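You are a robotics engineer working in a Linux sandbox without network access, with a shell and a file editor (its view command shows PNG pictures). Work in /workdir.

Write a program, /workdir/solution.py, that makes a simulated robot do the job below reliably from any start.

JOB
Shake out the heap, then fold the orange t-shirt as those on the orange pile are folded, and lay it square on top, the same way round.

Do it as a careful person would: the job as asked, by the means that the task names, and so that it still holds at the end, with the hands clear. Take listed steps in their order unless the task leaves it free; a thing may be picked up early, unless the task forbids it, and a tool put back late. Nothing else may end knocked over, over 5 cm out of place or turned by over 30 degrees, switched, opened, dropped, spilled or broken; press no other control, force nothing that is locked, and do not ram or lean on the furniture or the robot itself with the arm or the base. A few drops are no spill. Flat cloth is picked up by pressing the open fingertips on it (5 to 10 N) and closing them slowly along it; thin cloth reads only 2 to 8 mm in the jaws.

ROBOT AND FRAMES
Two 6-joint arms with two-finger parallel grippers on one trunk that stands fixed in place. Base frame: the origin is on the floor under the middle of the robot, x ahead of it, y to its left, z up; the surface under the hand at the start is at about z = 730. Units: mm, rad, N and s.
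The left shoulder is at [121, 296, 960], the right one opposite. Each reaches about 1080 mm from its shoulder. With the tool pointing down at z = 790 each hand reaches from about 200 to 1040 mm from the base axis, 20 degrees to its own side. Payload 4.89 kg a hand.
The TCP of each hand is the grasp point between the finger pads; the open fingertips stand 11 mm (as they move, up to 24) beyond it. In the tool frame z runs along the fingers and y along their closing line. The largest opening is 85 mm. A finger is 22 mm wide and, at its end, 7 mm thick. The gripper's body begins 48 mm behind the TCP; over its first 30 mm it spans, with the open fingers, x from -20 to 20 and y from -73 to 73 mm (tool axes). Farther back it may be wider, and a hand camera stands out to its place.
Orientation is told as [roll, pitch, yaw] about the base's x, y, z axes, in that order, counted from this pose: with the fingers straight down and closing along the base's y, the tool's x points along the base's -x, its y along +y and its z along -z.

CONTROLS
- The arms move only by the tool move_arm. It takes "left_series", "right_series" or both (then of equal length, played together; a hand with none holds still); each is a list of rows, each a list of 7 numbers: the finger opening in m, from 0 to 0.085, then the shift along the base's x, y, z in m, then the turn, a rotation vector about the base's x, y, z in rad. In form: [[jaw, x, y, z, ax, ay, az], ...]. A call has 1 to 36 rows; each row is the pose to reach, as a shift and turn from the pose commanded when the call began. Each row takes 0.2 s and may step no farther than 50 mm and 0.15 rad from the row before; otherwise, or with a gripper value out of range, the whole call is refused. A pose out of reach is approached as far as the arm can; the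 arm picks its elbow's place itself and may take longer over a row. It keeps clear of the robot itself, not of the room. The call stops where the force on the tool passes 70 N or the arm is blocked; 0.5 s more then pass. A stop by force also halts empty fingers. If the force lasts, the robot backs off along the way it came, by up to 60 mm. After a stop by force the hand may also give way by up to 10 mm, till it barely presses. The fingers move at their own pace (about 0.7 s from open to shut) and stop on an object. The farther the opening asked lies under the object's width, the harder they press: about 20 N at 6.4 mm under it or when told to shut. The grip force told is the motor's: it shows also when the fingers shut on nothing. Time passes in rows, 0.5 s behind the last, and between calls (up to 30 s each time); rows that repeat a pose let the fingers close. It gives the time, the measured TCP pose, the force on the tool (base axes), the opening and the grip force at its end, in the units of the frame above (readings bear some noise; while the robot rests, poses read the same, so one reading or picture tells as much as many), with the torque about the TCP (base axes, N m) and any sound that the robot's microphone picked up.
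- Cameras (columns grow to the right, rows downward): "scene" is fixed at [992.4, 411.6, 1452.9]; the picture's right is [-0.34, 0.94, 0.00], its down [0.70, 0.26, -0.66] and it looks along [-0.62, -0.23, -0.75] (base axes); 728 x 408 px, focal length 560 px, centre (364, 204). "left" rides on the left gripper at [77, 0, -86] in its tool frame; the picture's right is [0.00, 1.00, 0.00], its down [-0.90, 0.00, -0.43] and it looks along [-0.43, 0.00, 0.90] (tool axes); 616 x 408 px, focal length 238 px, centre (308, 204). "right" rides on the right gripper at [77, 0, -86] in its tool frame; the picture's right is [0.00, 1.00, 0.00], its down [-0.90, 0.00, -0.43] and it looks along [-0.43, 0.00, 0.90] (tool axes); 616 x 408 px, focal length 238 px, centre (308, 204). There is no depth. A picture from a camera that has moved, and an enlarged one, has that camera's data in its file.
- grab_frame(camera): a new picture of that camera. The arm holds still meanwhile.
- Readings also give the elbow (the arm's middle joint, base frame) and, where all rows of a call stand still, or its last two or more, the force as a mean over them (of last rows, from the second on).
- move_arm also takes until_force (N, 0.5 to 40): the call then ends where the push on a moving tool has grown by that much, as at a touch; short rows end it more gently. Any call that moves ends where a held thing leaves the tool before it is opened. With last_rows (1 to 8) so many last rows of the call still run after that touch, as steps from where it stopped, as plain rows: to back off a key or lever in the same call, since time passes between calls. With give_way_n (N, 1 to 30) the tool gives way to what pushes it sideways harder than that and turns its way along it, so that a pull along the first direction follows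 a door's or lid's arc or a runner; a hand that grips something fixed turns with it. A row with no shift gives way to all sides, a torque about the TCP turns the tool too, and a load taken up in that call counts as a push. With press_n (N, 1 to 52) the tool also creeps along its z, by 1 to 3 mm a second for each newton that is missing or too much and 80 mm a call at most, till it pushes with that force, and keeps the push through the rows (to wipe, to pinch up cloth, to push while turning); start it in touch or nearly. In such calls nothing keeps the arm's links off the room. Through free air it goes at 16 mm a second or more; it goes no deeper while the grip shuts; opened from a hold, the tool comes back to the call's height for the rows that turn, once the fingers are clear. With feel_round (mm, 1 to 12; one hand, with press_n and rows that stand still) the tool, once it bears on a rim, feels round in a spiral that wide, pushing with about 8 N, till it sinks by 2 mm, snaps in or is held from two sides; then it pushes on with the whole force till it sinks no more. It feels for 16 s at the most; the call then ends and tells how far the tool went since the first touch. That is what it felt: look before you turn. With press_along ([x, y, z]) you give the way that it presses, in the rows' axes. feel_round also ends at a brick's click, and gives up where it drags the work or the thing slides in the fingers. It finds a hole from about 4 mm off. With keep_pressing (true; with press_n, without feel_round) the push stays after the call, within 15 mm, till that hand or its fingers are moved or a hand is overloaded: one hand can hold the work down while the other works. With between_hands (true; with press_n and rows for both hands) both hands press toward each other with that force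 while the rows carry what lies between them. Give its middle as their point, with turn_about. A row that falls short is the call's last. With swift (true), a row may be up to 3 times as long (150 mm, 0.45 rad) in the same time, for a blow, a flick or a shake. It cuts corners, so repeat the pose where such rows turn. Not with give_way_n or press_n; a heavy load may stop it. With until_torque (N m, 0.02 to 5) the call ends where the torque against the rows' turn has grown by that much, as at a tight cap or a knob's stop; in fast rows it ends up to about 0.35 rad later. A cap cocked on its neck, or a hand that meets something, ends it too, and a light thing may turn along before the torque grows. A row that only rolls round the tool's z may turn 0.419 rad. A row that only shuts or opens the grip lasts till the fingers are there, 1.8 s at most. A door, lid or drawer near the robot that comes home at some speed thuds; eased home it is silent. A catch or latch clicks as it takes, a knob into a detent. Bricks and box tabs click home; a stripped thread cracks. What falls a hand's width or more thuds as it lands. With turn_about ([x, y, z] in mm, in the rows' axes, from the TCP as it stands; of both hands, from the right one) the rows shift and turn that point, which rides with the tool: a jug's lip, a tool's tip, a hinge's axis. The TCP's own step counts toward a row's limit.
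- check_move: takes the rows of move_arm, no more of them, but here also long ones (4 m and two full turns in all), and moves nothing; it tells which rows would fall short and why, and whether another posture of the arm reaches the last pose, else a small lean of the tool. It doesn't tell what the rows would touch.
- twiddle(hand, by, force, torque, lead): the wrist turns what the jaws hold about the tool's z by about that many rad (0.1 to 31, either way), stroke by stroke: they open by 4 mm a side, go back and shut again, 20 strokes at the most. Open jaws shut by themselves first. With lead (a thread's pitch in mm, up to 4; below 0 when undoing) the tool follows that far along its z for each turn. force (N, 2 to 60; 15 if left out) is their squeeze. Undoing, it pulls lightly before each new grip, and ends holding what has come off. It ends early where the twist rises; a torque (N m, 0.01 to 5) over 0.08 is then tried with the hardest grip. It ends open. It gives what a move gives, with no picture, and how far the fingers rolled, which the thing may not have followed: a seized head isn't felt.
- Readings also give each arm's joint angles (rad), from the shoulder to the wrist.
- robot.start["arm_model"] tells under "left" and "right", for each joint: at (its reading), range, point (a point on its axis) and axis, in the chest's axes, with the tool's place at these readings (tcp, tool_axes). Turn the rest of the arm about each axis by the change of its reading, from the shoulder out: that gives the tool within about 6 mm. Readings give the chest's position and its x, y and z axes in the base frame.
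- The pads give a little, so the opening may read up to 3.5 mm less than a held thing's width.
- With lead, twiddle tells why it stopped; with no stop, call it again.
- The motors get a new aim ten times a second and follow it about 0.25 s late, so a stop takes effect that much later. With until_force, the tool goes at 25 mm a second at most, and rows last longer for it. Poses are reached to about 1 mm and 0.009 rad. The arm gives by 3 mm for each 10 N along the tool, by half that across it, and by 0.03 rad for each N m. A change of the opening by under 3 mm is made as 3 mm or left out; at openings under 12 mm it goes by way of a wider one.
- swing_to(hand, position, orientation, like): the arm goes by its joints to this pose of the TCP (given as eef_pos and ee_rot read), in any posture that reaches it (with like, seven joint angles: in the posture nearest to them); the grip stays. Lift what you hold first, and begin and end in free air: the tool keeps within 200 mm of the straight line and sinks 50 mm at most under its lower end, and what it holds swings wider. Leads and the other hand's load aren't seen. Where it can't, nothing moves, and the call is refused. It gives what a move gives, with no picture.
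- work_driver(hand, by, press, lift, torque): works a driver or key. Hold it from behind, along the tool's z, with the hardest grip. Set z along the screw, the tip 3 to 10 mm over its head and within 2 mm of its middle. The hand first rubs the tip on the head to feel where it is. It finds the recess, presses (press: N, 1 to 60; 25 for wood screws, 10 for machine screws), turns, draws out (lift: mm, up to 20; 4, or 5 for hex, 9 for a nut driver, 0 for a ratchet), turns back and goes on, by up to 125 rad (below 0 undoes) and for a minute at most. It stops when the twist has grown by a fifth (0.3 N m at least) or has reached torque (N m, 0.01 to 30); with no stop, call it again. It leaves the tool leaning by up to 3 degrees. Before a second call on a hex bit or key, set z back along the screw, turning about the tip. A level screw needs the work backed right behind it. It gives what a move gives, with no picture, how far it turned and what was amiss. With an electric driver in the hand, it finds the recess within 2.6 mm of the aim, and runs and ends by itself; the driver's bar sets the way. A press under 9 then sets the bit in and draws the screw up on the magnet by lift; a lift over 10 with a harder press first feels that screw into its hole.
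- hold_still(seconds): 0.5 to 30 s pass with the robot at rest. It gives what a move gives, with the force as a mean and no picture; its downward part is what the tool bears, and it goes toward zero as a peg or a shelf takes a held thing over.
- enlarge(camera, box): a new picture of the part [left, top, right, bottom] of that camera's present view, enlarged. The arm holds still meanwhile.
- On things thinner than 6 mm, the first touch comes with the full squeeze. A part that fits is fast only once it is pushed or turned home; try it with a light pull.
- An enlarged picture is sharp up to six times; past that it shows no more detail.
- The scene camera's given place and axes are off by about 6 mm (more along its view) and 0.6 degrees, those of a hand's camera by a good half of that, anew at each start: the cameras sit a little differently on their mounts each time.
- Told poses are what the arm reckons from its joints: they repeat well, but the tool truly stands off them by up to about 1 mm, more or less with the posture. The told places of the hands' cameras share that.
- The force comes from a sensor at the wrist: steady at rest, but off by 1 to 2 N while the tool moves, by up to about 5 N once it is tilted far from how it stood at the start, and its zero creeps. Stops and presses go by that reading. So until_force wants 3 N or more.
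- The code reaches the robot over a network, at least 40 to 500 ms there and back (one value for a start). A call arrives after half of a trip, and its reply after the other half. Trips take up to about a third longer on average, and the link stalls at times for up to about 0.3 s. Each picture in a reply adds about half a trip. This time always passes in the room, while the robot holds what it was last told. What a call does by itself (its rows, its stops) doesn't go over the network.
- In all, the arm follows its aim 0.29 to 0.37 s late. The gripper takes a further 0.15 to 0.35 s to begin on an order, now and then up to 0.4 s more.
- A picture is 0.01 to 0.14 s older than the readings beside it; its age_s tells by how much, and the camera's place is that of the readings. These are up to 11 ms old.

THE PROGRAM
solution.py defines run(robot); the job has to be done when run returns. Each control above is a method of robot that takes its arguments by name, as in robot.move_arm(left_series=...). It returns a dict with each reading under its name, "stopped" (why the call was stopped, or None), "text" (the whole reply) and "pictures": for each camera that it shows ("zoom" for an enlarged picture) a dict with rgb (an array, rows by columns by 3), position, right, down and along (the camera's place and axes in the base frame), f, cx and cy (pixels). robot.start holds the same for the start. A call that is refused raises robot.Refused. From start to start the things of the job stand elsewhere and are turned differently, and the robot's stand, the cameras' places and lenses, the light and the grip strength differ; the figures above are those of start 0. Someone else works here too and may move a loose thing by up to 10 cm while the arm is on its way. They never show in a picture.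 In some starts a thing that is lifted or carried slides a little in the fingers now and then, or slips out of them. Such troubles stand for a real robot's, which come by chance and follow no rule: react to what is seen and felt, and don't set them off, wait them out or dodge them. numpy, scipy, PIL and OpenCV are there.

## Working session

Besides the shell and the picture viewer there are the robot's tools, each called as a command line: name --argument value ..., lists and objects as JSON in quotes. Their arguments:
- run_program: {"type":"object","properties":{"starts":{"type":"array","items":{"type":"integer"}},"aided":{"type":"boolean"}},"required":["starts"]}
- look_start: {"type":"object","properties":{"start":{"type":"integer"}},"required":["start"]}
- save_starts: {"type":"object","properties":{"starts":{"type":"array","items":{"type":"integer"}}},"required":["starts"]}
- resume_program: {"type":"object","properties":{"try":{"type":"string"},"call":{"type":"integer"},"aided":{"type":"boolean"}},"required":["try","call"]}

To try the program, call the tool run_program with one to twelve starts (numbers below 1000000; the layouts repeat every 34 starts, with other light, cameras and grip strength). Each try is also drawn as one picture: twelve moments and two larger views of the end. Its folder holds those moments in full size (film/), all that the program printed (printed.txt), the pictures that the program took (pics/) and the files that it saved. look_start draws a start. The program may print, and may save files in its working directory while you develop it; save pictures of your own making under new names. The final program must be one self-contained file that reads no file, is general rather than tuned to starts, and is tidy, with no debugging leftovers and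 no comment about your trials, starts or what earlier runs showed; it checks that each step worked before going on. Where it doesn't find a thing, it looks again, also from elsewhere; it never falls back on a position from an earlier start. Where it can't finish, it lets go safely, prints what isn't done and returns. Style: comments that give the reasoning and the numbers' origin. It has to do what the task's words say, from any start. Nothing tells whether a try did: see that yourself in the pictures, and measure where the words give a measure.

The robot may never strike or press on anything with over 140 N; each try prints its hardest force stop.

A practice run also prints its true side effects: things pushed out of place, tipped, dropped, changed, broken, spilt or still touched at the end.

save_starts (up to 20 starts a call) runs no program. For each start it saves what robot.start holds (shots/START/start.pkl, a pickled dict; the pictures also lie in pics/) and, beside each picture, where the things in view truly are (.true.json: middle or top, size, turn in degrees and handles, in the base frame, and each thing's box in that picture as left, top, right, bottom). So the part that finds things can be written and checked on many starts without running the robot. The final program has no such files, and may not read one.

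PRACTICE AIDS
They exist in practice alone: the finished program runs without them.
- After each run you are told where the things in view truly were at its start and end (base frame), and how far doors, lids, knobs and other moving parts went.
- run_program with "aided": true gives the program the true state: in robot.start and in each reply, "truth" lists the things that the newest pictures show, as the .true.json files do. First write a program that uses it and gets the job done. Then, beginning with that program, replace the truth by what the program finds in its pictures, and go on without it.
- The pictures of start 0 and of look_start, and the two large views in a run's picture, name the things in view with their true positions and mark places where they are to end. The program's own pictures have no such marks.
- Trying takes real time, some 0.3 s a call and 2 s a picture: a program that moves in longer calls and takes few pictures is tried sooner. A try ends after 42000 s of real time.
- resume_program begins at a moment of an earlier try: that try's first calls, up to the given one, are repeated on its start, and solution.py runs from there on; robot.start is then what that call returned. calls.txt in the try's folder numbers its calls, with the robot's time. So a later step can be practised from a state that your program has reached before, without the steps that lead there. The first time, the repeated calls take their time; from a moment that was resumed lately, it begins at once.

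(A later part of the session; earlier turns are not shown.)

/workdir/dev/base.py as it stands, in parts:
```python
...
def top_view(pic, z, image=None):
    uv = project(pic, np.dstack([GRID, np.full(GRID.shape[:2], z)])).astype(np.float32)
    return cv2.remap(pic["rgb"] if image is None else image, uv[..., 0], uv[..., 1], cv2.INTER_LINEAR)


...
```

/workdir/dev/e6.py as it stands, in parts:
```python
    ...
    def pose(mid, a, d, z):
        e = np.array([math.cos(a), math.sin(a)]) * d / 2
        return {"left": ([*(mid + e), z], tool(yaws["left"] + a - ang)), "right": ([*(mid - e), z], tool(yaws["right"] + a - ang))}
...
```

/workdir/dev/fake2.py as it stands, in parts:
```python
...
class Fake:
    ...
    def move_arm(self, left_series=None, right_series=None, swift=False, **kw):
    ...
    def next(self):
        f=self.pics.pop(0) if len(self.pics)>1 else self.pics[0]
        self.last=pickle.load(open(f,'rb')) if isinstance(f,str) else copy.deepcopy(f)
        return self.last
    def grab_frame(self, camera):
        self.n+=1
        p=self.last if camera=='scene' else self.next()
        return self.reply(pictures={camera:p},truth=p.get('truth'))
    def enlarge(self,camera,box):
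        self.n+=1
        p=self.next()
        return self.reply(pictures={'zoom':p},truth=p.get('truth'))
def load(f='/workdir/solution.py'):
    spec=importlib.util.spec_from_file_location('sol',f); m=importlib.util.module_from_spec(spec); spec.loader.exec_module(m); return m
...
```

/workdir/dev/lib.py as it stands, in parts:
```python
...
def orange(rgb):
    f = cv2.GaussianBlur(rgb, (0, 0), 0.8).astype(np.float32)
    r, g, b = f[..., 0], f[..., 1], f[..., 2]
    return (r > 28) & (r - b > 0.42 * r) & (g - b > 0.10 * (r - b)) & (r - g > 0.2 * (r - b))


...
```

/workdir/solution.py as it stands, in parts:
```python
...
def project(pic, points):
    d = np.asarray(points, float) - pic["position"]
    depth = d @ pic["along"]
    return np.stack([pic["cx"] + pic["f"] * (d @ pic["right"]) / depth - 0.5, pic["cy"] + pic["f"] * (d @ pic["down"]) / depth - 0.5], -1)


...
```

View /workdir/view/a.png

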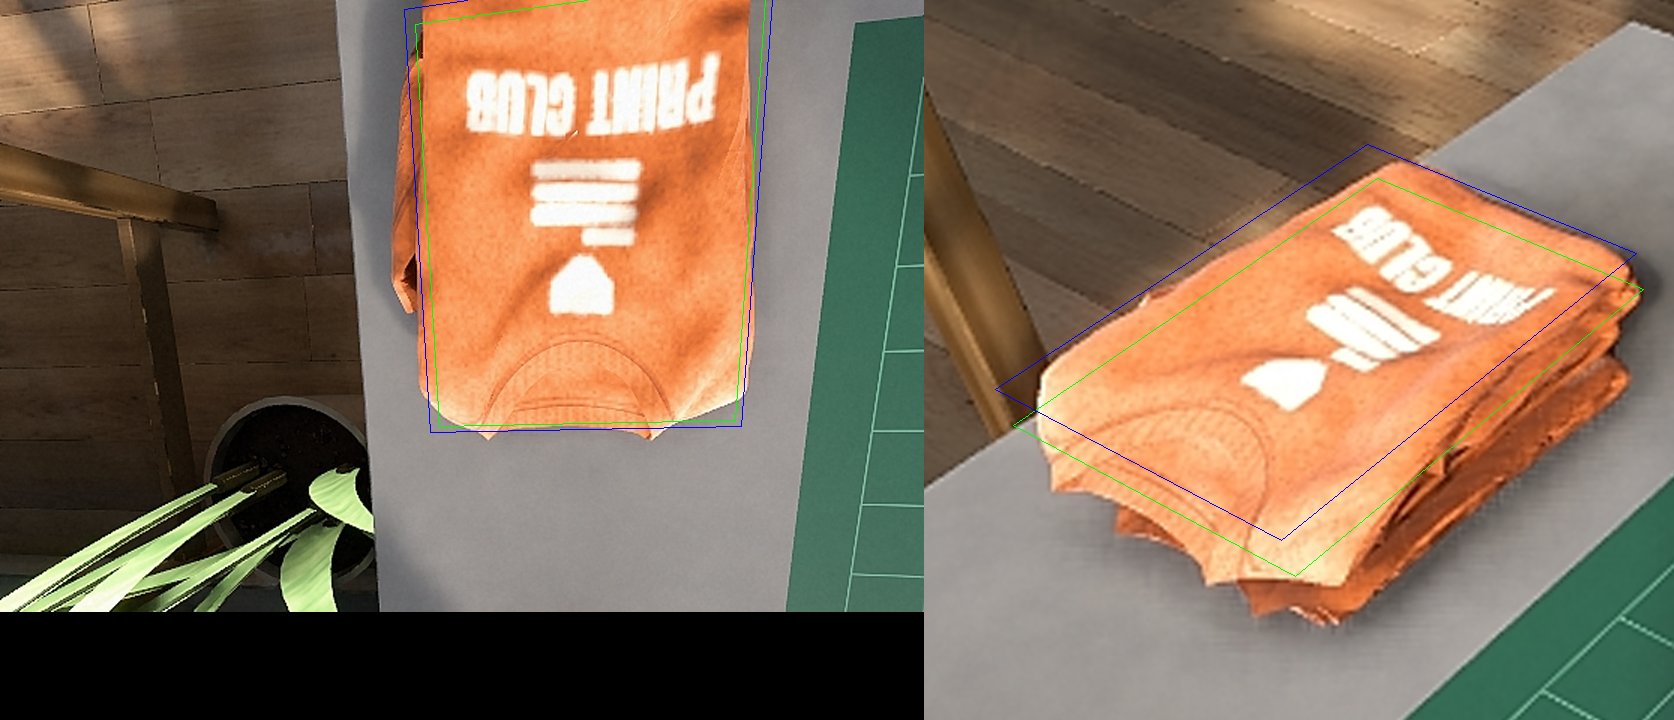

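```bash
cd /workdir; grep -h "^state\|taut" runs/009_start*/log.txt | sed 's/np.True_/T/g; s/np.False_/F/g' | cut -c1-150; cat > dev/mont.py <<'E'
import pickle,cv2,numpy as np,sys,glob
sys.path.insert(0,'/workdir/dev'); import fake2 as F
m=F.load()
def tile(f,box=(230,950,20,780),sc=0.8):
    p=pickle.load(open(f,'rb'))
    t=m.top_view(p,736).copy()
    for x in (p.get('truth') or []):
        if x['name']=='orange t-shirt':
            for k,q in enumerate(x['own_corners']+[x['neck']]):
                cv2.circle(t,(int((q[1]-m.Y0)/2),int((q[0]-m.X0)/2)),4,[(0,0,255),(0,0,255),(0,255,0),(0,255,0),(255,0,255)][k],1)
    t=t[int((box[0]-m.X0)/2):int((box[1]-m.X0)/2),int((box[2]-m.Y0)/2):int((box[3]-m.Y0)/2)][::-1,::-1]
    t=cv2.resize(t,None,fx=sc,fy=sc,interpolation=cv2.INTER_AREA)
    cv2.putText(t,f.split('runs/')[-1].replace('start','').replace('.pkl',''),(3,14),0,0.5,(255,255,0),1)
    return t
if __name__=='__main__':
    ims=[tile(f) for f in sys.argv[2:]]; cols=int(sys.argv[1])
    while len(ims)%cols: ims.append(np.zeros_like(ims[0]))
    cv2.imwrite("/workdir/view/a.png",np.vstack([np.hstack(ims[i:i+cols]) for i in range(0,len(ims),cols)])[...,::-1])
E
python3 dev/mont.py 7 runs/009_start*/lay?z.pkl
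```

```text
state 0 None open 0.18 exposed [False, False, True, False] diam 225.85836269662454 white 4 area 22344.0
state 1 single open 0.47 exposed [True, True, True, True] diam 464.8440598738463 white 592 area 50468.0
taut at 494.82808879488607 from 443.27049304008494
state 2 ends open 0.52 exposed [True, False, True, True] diam 511.53103522660285 white 2504 area 66780.0
taut at 484.13850106956505 from 402.08269050034966
state 3 sleeves open 0.37 exposed [False, True, True, True] diam 478.0376554205746 white 0 area 20380.0
state 4 single open 0.32 exposed [False, False, True, True] diam 480.33738143101044 white 0 area 39528.0
taut at 490.2921702271239 from 457.0085010150249
state 5 ends open 0.93 exposed [True, True, True, True] diam 514.1984052872976 white 492 area 134968.0
taut at 346.22297018985995 from 301.83074727403107
state 6 hem open 0.94 exposed [True, True, True, True] diam 516.9951643874438 white 8628 area 129576.0
state 0 None open 0.18 exposed [False, False, True, False] diam 221.27810555949722 white 0 area 26492.0
state 1 single open 0.4 exposed [False, False, True, False] diam 469.5955706775778 white 0 area 56660.0
taut at 463.7582982918254 from 445.89744336562416
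state 2 ends open 0.49 exposed [False, False, True, False] diam 470.83330383480734 white 4172 area 72156.0
state 3 single open 0.45 exposed [False, False, True, False] diam 473.93248464311876 white 2760 area 64788.0
taut at 507.2047336000895 from 451.8052013866153
state 4 ends open 0.5 exposed [False, False, True, True] diam 510.31754819915807 white 0 area 73616.0
taut at 439.1407031235599 from 380.4750845981902
state 5 sleeves open 0.62 exposed [False, False, False, True] diam 447.915170540137 white 72 area 93992.0
state 6 single open 0.39 exposed [False, False, False, True] diam 479.88748681331543 white 0 area 58136.0
state 0 None open 0.2 exposed [True, False, False, False] diam 224.58851261807672 white 36 area 24620.0
state 1 single open 0.43 exposed [False, True, False, False] diam 424.40075400498523 white 1112 area 62968.0
state 2 single open 0.51 exposed [False, False, False, True] diam 478.7525456851378 white 24 area 72292.0
taut at 525.8990221624421 from 455.3824107275115
state 3 ends open 0.72 exposed [False, False, True, True] diam 481.0155922628704 white 0 area 104764.0
taut at 496.41965098129265 from 454.6333577730521
state 4 sleeves open 0.71 exposed [True, True, True, True] diam 507.61008658221124 white 0 area 103392.0
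taut at 326.09526414307646 from 292.13560207547454
state 5 hem open 0.9 exposed [True, False, True, True] diam 501.60143540464475 white 0 area 134544.0
state 0 None open 0.2 exposed [False, False, False, False] diam 229.26840166058645 white 156 area 28012.0
state 1 single open 0.4 exposed [False, True, False, False] diam 471.1857383240711 white 0 area 58148.0
taut at 495.26085124817956 from 447.640257349582
state 2 ends open 0.66 exposed [False, True, True, False] diam 477.51439768869795 white 3968 area 101272.0
state 3 single open 0.59 exposed [False, True, False, True] diam 522.1877057151002 white 5672 area 88548.0
taut at 540.5447413692808 from 498.4151783403069
state 4 ends open 0.61 exposed [False, True, True, False] diam 512.0976469385502 white 0 area 93228.0
state 5 single open 0.4 exposed [False, True, False, True] diam 508.0354318352215 white 0 area 59580.0
taut at 538.675211593908 from 483.6656903275236
state 6 ends open 0.59 exposed [False, True, True, True] diam 526.6421935242181 white 0 area 90292.0
state 0 None open 0.2 exposed [False, False, False, False] diam 230.84193726444076 white 164 area 28028.0
state 1 single open 0.37 exposed [False, False, False, True] diam 454.45791884397835 white 0 area 46840.0
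taut at 456.73879842627326 from 430.6470712776299
state 2 ends open 0.73 exposed [True, True, False, True] diam 508.8064465000419 white 2096 area 105108.0
taut at 325.8131978919871 from 298.96116804695555
state 3 hem open 0.92 exposed [True, True, False, False] diam 492.2154000028849 white 6068 area 136340.0
taut at 318.970969218958 from 290.9013922276756
state 4 hem open 0.85 exposed [False, False, True, False] diam 484.1487374764082 white 0 area 124480.0
state 0 None open 0.2 exposed [False, False, False, False] diam 234.00854685246006 white 104 area 29264.0
state 1 single open 0.36 exposed [False, False, True, False] diam 468.53388351324173 white 3460 area 48912.0
taut at 473.9515391473494 from 445.0372793373607
state 2 ends open 0.72 exposed [True, True, True, True] diam 512.4451190127583 white 2436 area 107028.0
taut at 333.59552917781724 from 299.89464816831924
state 3 hem open 0.91 exposed [True, True, False, False] diam 505.9209424406149 white 6928 area 141432.0
taut at 429.2193375691506 from 303.7738961793788
state 4 hem open 0.53 exposed [False, False, False, True] diam 493.9635614091388 white 0 area 79024.0
state 5 single open 0.54 exposed [False, True, False, False] diam 489.9387716847892 white 0 area 76812.0
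taut at 541.7435935324587 from 467.41913739169905
state 6 ends open 0.72 exposed [False, False, True, True] diam 490.1346753699436 white 0 area 108352.0
```

View /workdir/view/a.png

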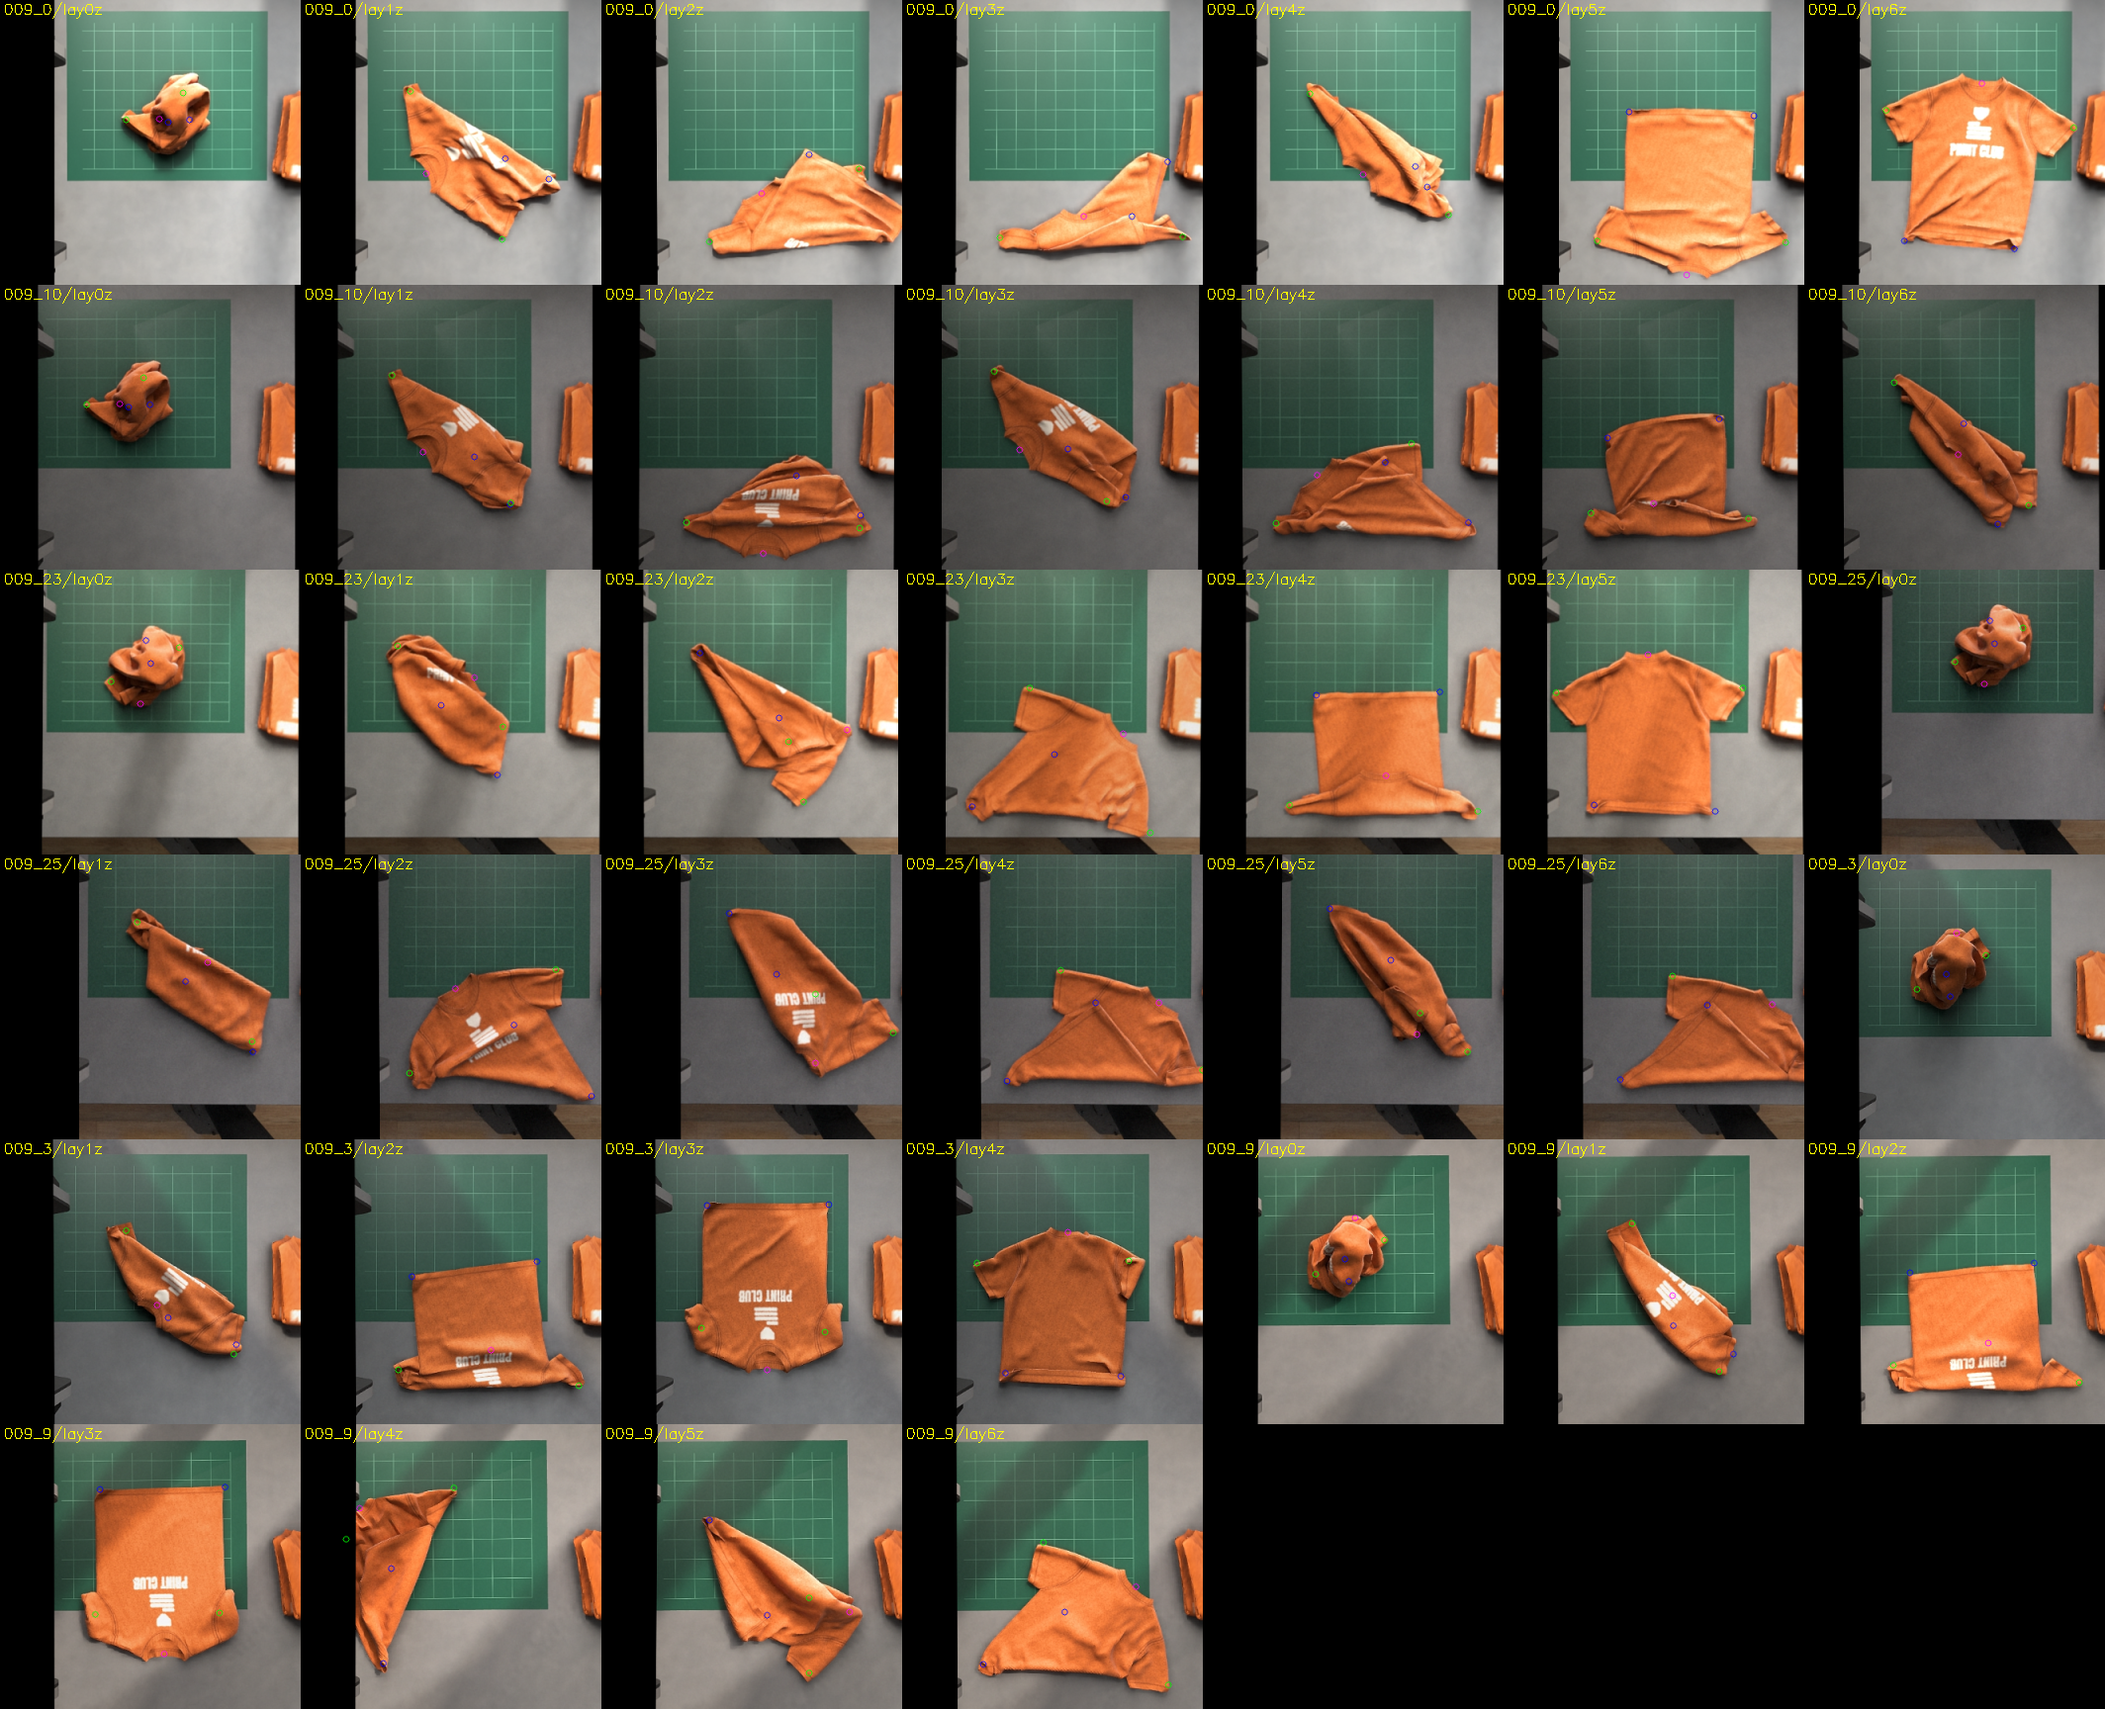

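```bash
cd /workdir; cat dev/lay.py; python3 dev/lay.py; python3 - <<'E'
import json,pickle
print(json.load(open('/workdir/shots/4/pics/000_scene.true.json'))['things'][:12])
for s in range(34):
    d=pickle.load(open(f'/workdir/shots/{s}/start.pkl','rb')); print(s,d['left_eef_pos'],d['right_eef_pos'],end=' | ')
E
```

```text
import json,numpy as np,math
def things(s):
    th={}
    for c in ('scene','left','right'):
        for t in json.load(open(f'/workdir/shots/{s}/pics/000_{c}.true.json'))['things']: th[(t['name'],tuple(t['centre']))]=t
    return list(th.values())
def corners(t):
    a=math.radians(t['yaw']); u=np.array([math.cos(a),math.sin(a)]); v=np.array([-u[1],u[0]])
    return np.array([t['centre'][:2]+i*u*t['size'][0]/2+j*v*t['size'][1]/2 for i,j in((1,1),(1,-1),(-1,-1),(-1,1))])
if __name__=='__main__':
  for s in range(34):
    T=things(s); heap=[t for t in T if t['name']=='orange t-shirt'][0]
    x0=220+50*round((heap['centre'][0]-655)/50)
    P=np.vstack([corners(t) for t in T if t['name'].startswith('folded')])
    top=max([t for t in T if t['name'].startswith('folded')],key=lambda t:t['centre'][2])
    out='%2d x0 %d heap %s pile %s yaw %d near %d edge %d'%(s,x0,heap['centre'][:2],top['centre'][:2],top['yaw'],P[:,0].min()-x0,P[:,1].max())
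    for t in T:
        if t['name'] in('caddy',) or 'tray' in t['name']:
            C=corners(t); k=C[:,1].argmin(); out+=' | %s ymin %d at x0+%d (lane %d)'%(t['name'][:6],C[k,1],C[k,0]-x0,C[k,1]-P[:,1].max())
    print(out)
 0 x0 220 heap [652.0, 344.0] pile [588.0, -11.0] yaw -98 near 241 edge 98 | caddy ymin 656 at x0+214 (lane 558)
 1 x0 220 heap [650.0, 403.0] pile [606.0, 75.0] yaw -84 near 262 edge 183 | caddy ymin 745 at x0+186 (lane 562)
 2 x0 220 heap [650.0, 402.0] pile [586.0, 78.0] yaw -85 near 243 edge 184
 3 x0 220 heap [660.0, 418.0] pile [589.0, 0.0] yaw -89 near 252 edge 102 | caddy ymin 758 at x0+267 (lane 656) | tray ymin 755 at x0+580 (lane 652)
 4 x0 220 heap [652.0, 394.0] pile [593.0, 55.0] yaw -68 near 231 edge 190 | caddy ymin 638 at x0+247 (lane 447)
 5 x0 220 heap [658.0, 426.0] pile [583.0, 24.0] yaw -105 near 227 edge 150 | caddy ymin 666 at x0+296 (lane 516)
 6 x0 270 heap [708.0, 326.0] pile [638.0, -53.0] yaw -100 near 238 edge 61 | caddy ymin 538 at x0+177 (lane 476)
 7 x0 220 heap [650.0, 302.0] pile [605.0, -8.0] yaw -88 near 267 edge 93 | caddy ymin 624 at x0+211 (lane 531)
 8 x0 220 heap [658.0, 426.0] pile [582.0, 13.0] yaw -84 near 238 edge 123 | caddy ymin 647 at x0+196 (lane 524)
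 9 x0 220 heap [660.0, 418.0] pile [579.0, -14.0] yaw -81 near 231 edge 103 | caddy ymin 754 at x0+206 (lane 650)
10 x0 220 heap [652.0, 444.0] pile [583.0, 38.0] yaw -94 near 242 edge 142 | caddy ymin 734 at x0+172 (lane 591)
11 x0 320 heap [752.0, 394.0] pile [682.0, 11.0] yaw -68 near 220 edge 146 | caddy ymin 718 at x0+292 (lane 571)
12 x0 270 heap [708.0, 326.0] pile [641.0, -6.0] yaw -70 near 231 edge 126 | caddy ymin 564 at x0+174 (lane 437)
13 x0 220 heap [652.0, 394.0] pile [581.0, 57.0] yaw -100 near 231 edge 170 | caddy ymin 702 at x0+268 (lane 531)
14 x0 220 heap [650.0, 402.0] pile [586.0, 11.0] yaw -85 near 243 edge 116 | caddy ymin 683 at x0+287 (lane 567)
15 x0 220 heap [658.0, 426.0] pile [578.0, 49.0] yaw -84 near 234 edge 160
16 x0 220 heap [658.0, 426.0] pile [592.0, 1.0] yaw -82 near 245 edge 116 | caddy ymin 666 at x0+256 (lane 549) | tray ymin 755 at x0+580 (lane 638)
17 x0 220 heap [658.0, 426.0] pile [591.0, 60.0] yaw -69 near 230 edge 194
18 x0 220 heap [658.0, 426.0] pile [596.0, 71.0] yaw -86 near 255 edge 173 | caddy ymin 712 at x0+190 (lane 539)
19 x0 220 heap [658.0, 426.0] pile [591.0, 57.0] yaw -112 near 229 edge 195
20 x0 220 heap [650.0, 402.0] pile [582.0, 29.0] yaw -104 near 228 edge 151
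21 x0 220 heap [658.0, 426.0] pile [567.0, 33.0] yaw -94 near 226 edge 137
22 x0 220 heap [652.0, 394.0] pile [597.0, 61.0] yaw -94 near 256 edge 167 | caddy ymin 734 at x0+146 (lane 566)
23 x0 270 heap [700.0, 403.0] pile [633.0, 20.0] yaw -96 near 239 edge 126 | caddy ymin 795 at x0+221 (lane 668)
24 x0 270 heap [708.0, 426.0] pile [612.0, -3.0] yaw -95 near 219 edge 103 | caddy ymin 735 at x0+213 (lane 631)
25 x0 320 heap [750.0, 302.0] pile [662.0, -84.0] yaw -105 near 206 edge 39 | caddy ymin 666 at x0+244 (lane 626)
26 x0 270 heap [710.0, 368.0] pile [642.0, 4.0] yaw -73 near 234 edge 135 | caddy ymin 689 at x0+185 (lane 553)
27 x0 220 heap [658.0, 426.0] pile [604.0, 14.0] yaw -84 near 260 edge 122 | caddy ymin 694 at x0+181 (lane 572)
28 x0 220 heap [658.0, 376.0] pile [594.0, 69.0] yaw -66 near 230 edge 206 | caddy ymin 743 at x0+254 (lane 536)
29 x0 220 heap [660.0, 418.0] pile [593.0, 19.0] yaw -100 near 243 edge 134 | caddy ymin 734 at x0+174 (lane 599)
30 x0 220 heap [652.0, 394.0] pile [584.0, 17.0] yaw -76 near 230 edge 144 | caddy ymin 704 at x0+138 (lane 559)
31 x0 220 heap [650.0, 403.0] pile [583.0, 35.0] yaw -108 near 224 edge 163 | caddy ymin 689 at x0+272 (lane 525)
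32 x0 220 heap [652.0, 294.0] pile [571.0, -89.0] yaw -106 near 214 edge 37 | caddy ymin 663 at x0+322 (lane 626) | tray ymin 655 at x0+580 (lane 617)
33 x0 220 heap [651.0, 344.0] pile [600.0, 19.0] yaw -91 near 263 edge 123 | caddy ymin 598 at x0+255 (lane 475)
[{'name': 'orange t-shirt', 'centre': [652.0, 394.0, 763.0], 'corners': [[556.0, 432.0, 732.0], [631.0, 300.0, 739.0], [750.0, 358.0, 747.0], [643.0, 521.0, 747.0]], 'top_z': 844.0, 'own_corners': [[647.0, 350.0, 731.0], [641.0, 405.0, 732.0], [646.0, 510.0, 731.0], [715.0, 367.0, 733.0]], 'lies_open': 0.18, 'neck': [649.0, 427.0, 782.0], 'box': [241, 309, 409, 408]}, {'name': 'folded orange t-shirt', 'centre': [593.0, 55.0, 761.0], 'size': [189.0, 229.0, 21.0], 'yaw': -68.0, 'tilt': 0, 'foot_top_z': [751.0, 772.0], 'box': [140, 168, 295, 270]}, {'name': 'round brush', 'centre': [443.0, 663.0, 781.0], 'size': [16.0, 16.0, 92.0], 'yaw': -95.0, 'tilt': 0, 'foot_top_z': [735.0, 827.0], 'box': [607, 364, 638, 408]}, {'name': 'folded orange t-shirt', 'centre': [600.0, 63.0, 740.0], 'size': [189.0, 229.0, 21.0], 'yaw': -70.0, 'tilt': 0, 'foot_top_z': [728.0, 752.0], 'box': [143, 200, 299, 285]}, {'name': 'rod oil bottle', 'centre': [447.0, 712.0, 786.0], 'size': [27.0, 27.0, 102.0], 'yaw': -95.0, 'tilt': 0, 'foot_top_z': [735.0, 837.0], 'box': [654, 394, 681, 408]}, {'name': 'sheet cleaner bottle', 'centre': [452.0, 766.0, 789.0], 'size': [33.0, 33.0, 108.0], 'yaw': -95.0, 'tilt': 0, 'foot_top_z': [735.0, 843.0]}, {'name': 'caddy', 'centre': [450.0, 740.0, 746.0], 'size': [200.0, 52.0, 32.0], 'yaw': -95.0, 'tilt': 0, 'foot_top_z': [730.0, 762.0], 'box': [584, 378, 652, 408]}, {'name': 'glue stick', 'centre': [457.0, 818.0, 778.0], 'size': [21.0, 21.0, 87.0], 'yaw': -95.0, 'tilt': 0, 'foot_top_z': [735.0, 822.0]}]
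0 [439.2, 456.5, 1028.8] [560.6, -4.2, 1034.4] | 1 [454.9, 576.5, 1047.5] [559.3, 33.2, 1071.5] | 2 [405.9, 493.1, 1084.6] [468.7, 71.8, 1065.1] | 3 [470.2, 627.1, 1012.5] [554.1, 84.5, 1021.6] | 4 [470.9, 516.9, 1001.2] [560.1, 16.8, 1020.9] | 5 [512.2, 572.2, 1018.7] [467.3, 80.4, 1074.3] | 6 [541.4, 555.8, 1095.3] [559.7, 36.3, 1000.5] | 7 [429.9, 576.5, 1052.2] [556.8, 66.0, 1052.6] | 8 [470.1, 537.5, 1098.7] [468.9, 70.5, 1056.1] | 9 [375.1, 556.6, 1060.0] [558.1, 51.6, 1054.2] | 10 [406.7, 587.9, 1013.1] [384.7, 48.1, 1093.4] | 11 [504.9, 585.1, 1015.5] [560.5, -4.4, 1026.0] | 12 [465.9, 491.3, 1018.2] [559.8, 31.3, 1001.7] | 13 [427.5, 529.9, 1061.9] [560.3, 22.4, 1027.0] | 14 [369.5, 529.1, 1017.6] [555.0, 80.5, 1034.9] | 15 [380.9, 494.1, 1087.5] [468.6, 74.0, 1014.7] | 16 [496.6, 583.1, 997.7] [472.0, 46.4, 1084.0] | 17 [391.8, 514.0, 1070.8] [559.2, 39.5, 1057.9] | 18 [337.7, 493.3, 993.6] [465.1, 92.8, 1013.1] | 19 [397.9, 537.2, 1092.4] [559.1, 37.5, 1016.4] | 20 [379.8, 523.3, 1092.0] [560.5, 15.8, 998.7] | 21 [455.8, 507.4, 1100.7] [554.5, 82.3, 1040.7] | 22 [431.7, 665.2, 1064.2] [558.0, 53.2, 1036.8] | 23 [534.4, 579.1, 1063.2] [468.8, 74.9, 1065.7] | 24 [360.1, 546.5, 1051.3] [469.8, 69.4, 1096.2] | 25 [549.1, 518.6, 1009.9] [557.4, -58.8, 1076.3] | 26 [475.4, 527.0, 1068.7] [560.5, -7.3, 1023.8] | 27 [492.0, 525.3, 1055.1] [555.5, 75.1, 1042.4] | 28 [477.2, 544.5, 1060.0] [557.2, 58.6, 1043.2] | 29 [407.7, 512.0, 1022.1] [472.1, 47.1, 1079.4] | 30 [427.6, 612.7, 997.1] [560.7, 7.5, 999.1] | 31 [422.3, 632.6, 1096.7] [559.3, 41.5, 1016.4] | 32 [483.7, 564.5, 1063.4] [471.7, 48.9, 997.0] | 33 [482.0, 505.4, 1017.9] [559.5, 22.5, 1076.4] | 
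```

```bash
cd /workdir; python3 - <<'E'
import pickle,cv2,numpy as np,sys
sys.path.insert(0,'dev'); import fake2 as F
m=F.load()
ims=[]
for s in range(0,34):
    p=pickle.load(open(f'shots/{s}/start.pkl','rb'))['pictures']['scene']
    im=cv2.resize(p['rgb'],(364,204),interpolation=cv2.INTER_AREA)
    cv2.putText(im,str(s),(3,16),0,0.6,(255,255,0),2); ims.append(im)
ims+= [np.zeros_like(ims[0])]*2
cv2.imwrite("view/a.png",np.vstack([np.hstack(ims[i:i+6]) for i in range(0,36,6)])[...,::-1])
E
```

```text
(no output)
```

View /workdir/view/a.png

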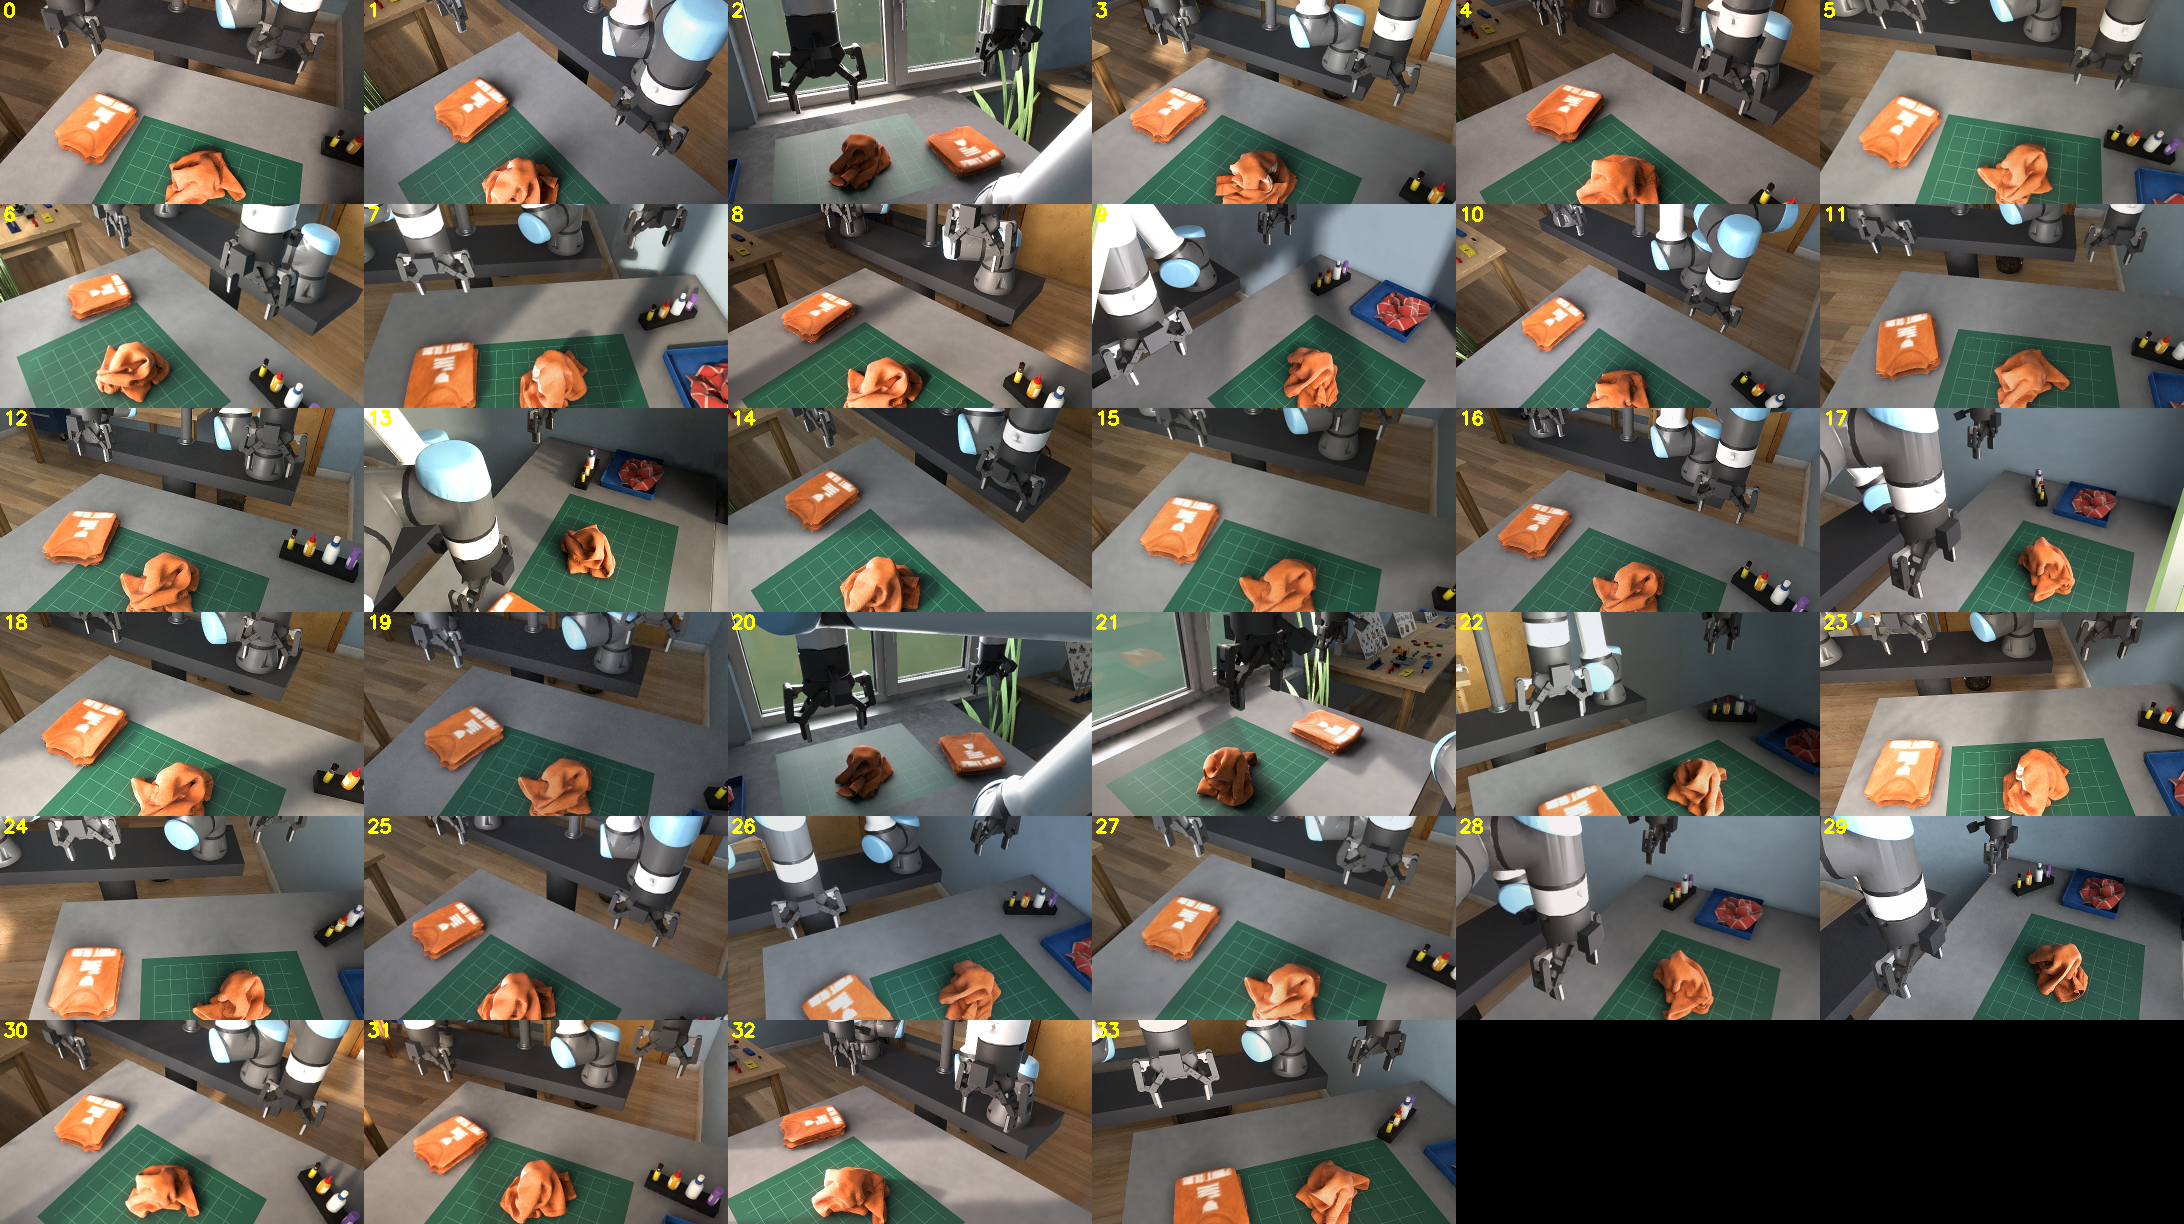

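```bash
mkdir -p /workdir/src && cd /workdir/src && cat > a_head.py <<'E'
"""Shake out the orange t-shirt, fold it like those on the pile and lay it on top.

1. Survey: the table's edges, the pile (place, turn, height) and the free lane to its left.
2. Shake out: a cloth that hangs from one point has a corner lowest, and one that hangs from two
   corners lays itself open when it is drawn down onto the table. That is repeated until the hem
   shows; hung from its hem, the shirt comes to lie flat, and it is laid with the print up.
3. Fold: lifted along one fold line, the shirt drops that side behind it and is laid on its face.
   The other side is folded over, then the hem is folded up to the collar.
4. Stack: the pack is lifted by its fold and drawn onto the pile with the print up.

Every step is checked in the jaws and in a picture; a spoilt fold is shaken out again.
Lengths are in mm, in the base frame; a height is counted from the table.
"""
import math
import pickle  # DEV
import time  # DEV
import traceback  # DEV
from collections import namedtuple

import cv2
import numpy as np
from scipy import ndimage
from scipy.spatial.transform import Rotation

HANDS = ("left", "right")
TABLE_Z = 730.0
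UP = np.array([0.0, 0.0, 1.0])
AHEAD, LEFT = np.array([1.0, 0.0]), np.array([0.0, 1.0])

# The shirt, as measured flat: hem to collar points, width of the body, collar's middle to sleeve tip.
SHIRT_LENGTH, SHIRT_WIDTH, SLEEVE_REACH = 427.0, 312.0, 238.0


class Setback(Exception):
    """A step did not work; the message tells what was seen or felt."""


def log(*a):  # DEV
    with open("log.txt", "a") as f:  # DEV
        print(*[np.round(x, 1).tolist() if isinstance(x, (np.ndarray, float)) else x for x in a], file=f)  # DEV
  # DEV
  # DEV
def unit(v):
    return np.asarray(v, float) / max(np.linalg.norm(v), 1e-9)


def distance(a, b):
    return np.linalg.norm(np.subtract(a, b), axis=-1)


def wrap(angle):
    return (angle + math.pi) % (2 * math.pi) - math.pi


def heading(v):
    return math.atan2(v[1], v[0])


def direction(angle):
    return np.array([math.cos(angle), math.sin(angle)])


def across(v):
    return np.array([-v[1], v[0]])


def above(xy, height):
    return np.array([xy[0], xy[1], TABLE_Z + height])


E
cat > b_arms.py <<'E'
# ---------------------------------------------------------------- the arms' shape

# A pose is that of the shut fingertips, which stand TIP beyond the TCP; None means "as before".
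Pose = namedtuple("Pose", "tip rot jaw", defaults=(None, None, None))
TIP = 24.0
BASE = {"left": np.array([60.0, 420.0, 960.0]), "right": np.array([60.0, -420.0, 960.0])}


def tool(yaw, tilt=0.0):
    """A hand that points down, tilted about its closing line so that both fingertips stay level."""
    return Rotation.from_euler("yz", [-tilt, yaw])


def leant(rot, lean):
    """rot with the fingers swung toward the level vector lean, by its length in rad."""
    return Rotation.from_rotvec([lean[1], -lean[0], 0.0]) * rot


class Arm:
    """An arm as capsules, elbow up; the lengths are those of robot.start["arm_model"].

    The hands work as little as 140 mm apart, and the robot's own check lets grippers meet.
    """
    RADII = np.array([60, 60, 50, 55, 38, 40, 40, 40, 40, 20, 12, 20.0])
    GAPS = np.array([40, 40, 40, 48, 40, 40, 12, 12, 12, 12, 12, 12.0])  # the robot wants more room round its links

    def __init__(self, hand, tip, rot):
        ahead, closing, back = rot.as_matrix().T
        side = 1 if hand == "left" else -1
        shoulder = BASE[hand]
        wrist = tip + (242 + TIP) * back
        radius = max(distance(wrist[:2], shoulder[:2]), 135.0)
        self.heading = heading(wrist - shoulder) + side * math.asin(134 / radius)
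        self.roll = wrap(heading(closing) - math.pi / 2 - self.heading)
        forward = np.array([*direction(self.heading), 0.0])
        inward = side * np.array([forward[1], -forward[0], 0.0])
        offset = unit(np.cross(side * inward, back))
        knuckle = wrist + 100 * offset
        level, rise = (knuckle - shoulder) @ forward, knuckle[2] - shoulder[2]
        span = math.hypot(level, rise)
        pitch = math.atan2(rise, level) + math.acos(min(1.0, (425 ** 2 + span ** 2 - 392 ** 2) / (2 * 425 * span)))
        elbow = shoulder + 425 * (math.cos(pitch) * forward + math.sin(pitch) * UP)
        camera = tip - 77 * ahead + (86 + TIP) * back
        self.links = np.array([
            (shoulder - 100 * UP, shoulder + 20 * UP), (shoulder + 38 * inward, shoulder + 158 * inward),
            (shoulder + 138 * inward, elbow + 138 * inward), (elbow + 27 * inward, elbow + 147 * inward),
            (elbow + 7 * inward, knuckle - 127 * inward), (knuckle - 147 * inward, knuckle - 7 * inward),
            (knuckle + 10 * offset, knuckle - 110 * offset), (wrist + 20 * back, wrist - 100 * back),
            (wrist - 100 * back, tip + 124 * back), (tip + 99 * back - 35 * closing, tip + 99 * back + 35 * closing),
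            (tip + 74 * back, tip + 14 * back), (camera, camera)])
        # Under 0, the arm is stretched out, or its wrist is too near its own base.
        self.room = min(795 - span, radius - 195, self.gaps(self, slice(3))[:, 5:].min() - 45)

    def gaps(self, other, links=slice(None)):
        mine = self.links[links]
        points = mine[:, :1] + np.linspace(0, 1, 10)[:, None] * (mine[:, 1:] - mine[:, :1])
        along = other.links[:, 1] - other.links[:, 0]
        apart = points[:, :, None] - other.links[:, 0]
        share = np.clip((apart * along).sum(-1) / np.maximum((along * along).sum(-1), 1e-9), 0, 1)
        nearest = np.linalg.norm(apart - share[..., None] * along, axis=-1).min(1)
        return nearest - self.RADII[links, None] - self.RADII

    def clearance(self, other):
        return (self.gaps(other) - np.maximum.outer(self.GAPS, self.GAPS)).min()


def eased(poses, leans):
    """Leans (hand -> level vector, starting from those given) with which both arms can take their poses."""
    def arm(hand, lean):
        return Arm(hand, poses[hand].tip, leant(poses[hand].rot, lean))

    def strain(arms):
        return -sum(min(0.0, room) for room in (
            arms["left"].room, arms["right"].room, arms["left"].clearance(arms["right"])))

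    arms = {hand: arm(hand, leans.get(hand, (0, 0))) for hand in HANDS}
    least = strain(arms)
    while least > 0:
        trials = [(hand, lean + 0.08 * step) for hand, lean in leans.items() for step in (AHEAD, -AHEAD, LEFT, -LEFT)]
        trials = [(hand, lean, {**arms, hand: arm(hand, lean)}) for hand, lean in trials if np.linalg.norm(lean) < 1.2]
        strains = [strain(trial[2]) for trial in trials]
        if not trials or min(strains) > max(least - 1, 0):
            break
        hand, lean, arms = trials[int(np.argmin(strains))]
        leans, least = {**leans, hand: lean}, min(strains)
    return leans


def choose_grips(spots, closings, turn=0.0, slew=0.6):
    """For each hand the (yaw, tilt) that pinches most nearly upright and along the heading asked.

    The wrist must be left room to turn on by turn. Gives None if the spots can't be reached together.
    """
    usable = {}
    for hand, spot in spots.items():
        options = sorted(
            (2 * abs(off) + 2.5 * tilt ** 2 + 0.5 * abs(tilt) + 0.05 * abs(yaw), yaw, tilt)
            for off in np.arange(-slew, slew + 0.01, 0.2) for tilt in np.arange(-0.7, 0.71, 0.1)
            for yaw in (wrap(closings[hand] + off + math.pi / 2), wrap(closings[hand] + off - math.pi / 2)))
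        usable[hand] = []
        for cost, yaw, tilt in options:
            arm = Arm(hand, above(spot, 0), tool(yaw, tilt))
            if arm.room > -5 and max(abs(arm.roll), abs(arm.roll + turn)) < 2.5:
                usable[hand].append((cost, (yaw, tilt), arm))
            if len(usable[hand]) >= (30 if len(spots) > 1 else 1):
                break
    if len(spots) == 1:
        return {hand: found[0][1] for hand, found in usable.items() if found} or None
    pairs = sorted(((a, b) for a in usable["left"] for b in usable["right"]), key=lambda ab: ab[0][0] + ab[1][0])
    return next(({"left": a[1], "right": b[1]} for a, b in pairs if a[2].clearance(b[2]) > 3), None)


# ---------------------------------------------------------------- moving

def between(start, end, count):
    """count even steps from one set of poses (hand -> Pose) to another."""
    turns = {hand: (end[hand].rot * start[hand].rot.inv()).as_rotvec() for hand in end}
    return [{hand: Pose(start[hand].tip + share * (end[hand].tip - start[hand].tip),
                        Rotation.from_rotvec(share * turns[hand]) * start[hand].rot,
                        start[hand].jaw + share * (end[hand].jaw - start[hand].jaw)) for hand in end}
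            for share in np.arange(1, count + 1) / count]


def rows_needed(start, end, pace, turn):
    return max(1, *(math.ceil(max(distance(end[hand].tip, start[hand].tip) / pace,
                                  (end[hand].rot * start[hand].rot.inv()).magnitude() / turn) - 1e-6) for hand in end))


class Hands:
    """Moves the hands through poses in the base frame, and remembers what they were last told."""

    def __init__(self, robot):
        self.robot = robot
        self.reply = robot.start
        self.pose = {hand: self.measured(hand, min(85.0, self.reply[hand + "_opening"])) for hand in HANDS}
        self.calls = 0  # DEV

    def measured(self, hand, jaw):
        rot = Rotation.from_euler("xyz", self.reply[hand + "_ee_rot"])
        return Pose(np.array(self.reply[hand + "_eef_pos"]) - TIP * rot.apply(UP), rot, jaw)

    def holds(self, hand):
        """Two layers of the shirt read 1.5 mm in the shut jaws, empty jaws 0."""
        return self.pose[hand].jaw < 1 and self.reply[hand + "_opening"] > 0.6

    def play(self, rows, **options):
        """Sends rows (each hand -> Pose) as they are; raises Setback where the hands don't get there."""
        def tcp(pose):
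            return pose.tip + TIP * pose.rot.apply(UP)

        for first in range(0, len(rows), 36):
            chunk = rows[first:first + 36]
            series = {hand + "_series": [
                [float(v) for v in (row[hand].jaw / 1000, *(tcp(row[hand]) - tcp(self.pose[hand])) / 1000,
                                    *(row[hand].rot * self.pose[hand].rot.inv()).as_rotvec())]
                for row in chunk] for hand in chunk[0]}
            t, c = time.time(), self.reply["clock"]  # DEV
            self.reply = self.robot.move_arm(**series, **options)
            by_feel = "press_n" in options or "until_force" in options
            short = False
            for hand, aim in chunk[-1].items():
                got = self.measured(hand, aim.jaw)
                miss = distance(got.tip, aim.tip)
                self.pose[hand] = got if by_feel or self.reply["stopped"] or miss > 8 else aim
                short |= miss > 25
                if miss > 8 and not by_feel:  # DEV
                    log("   SHORT", hand, aim.tip, got.tip, self.reply["text"][-300:].replace("\n", "; "))  # DEV
            self.calls += 1  # DEV
            log("  call", self.calls, "t=%.1f dt=%.1f real %.0f" % (self.reply["clock"], self.reply["clock"] - c, time.time() - t), (self.reply["stopped"] or "")[:90], *["%s %s o=%.1f" % (h[0], self.measured(h, 0).tip.round().tolist(), self.reply[h + "_opening"]) for h in chunk[0]])  # DEV
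            if not by_feel and (short or self.reply["stopped"]):
                raise Setback(self.reply["stopped"] or "an arm fell short of its aim")

    def move(self, *steps, pace=45.0, **options):
        """Goes straight from step to step (hand -> Pose, and maybe "pace" in mm a row of 0.2 s).

        An empty step holds still for a row. The hands lean where reach or the other arm asks for it,
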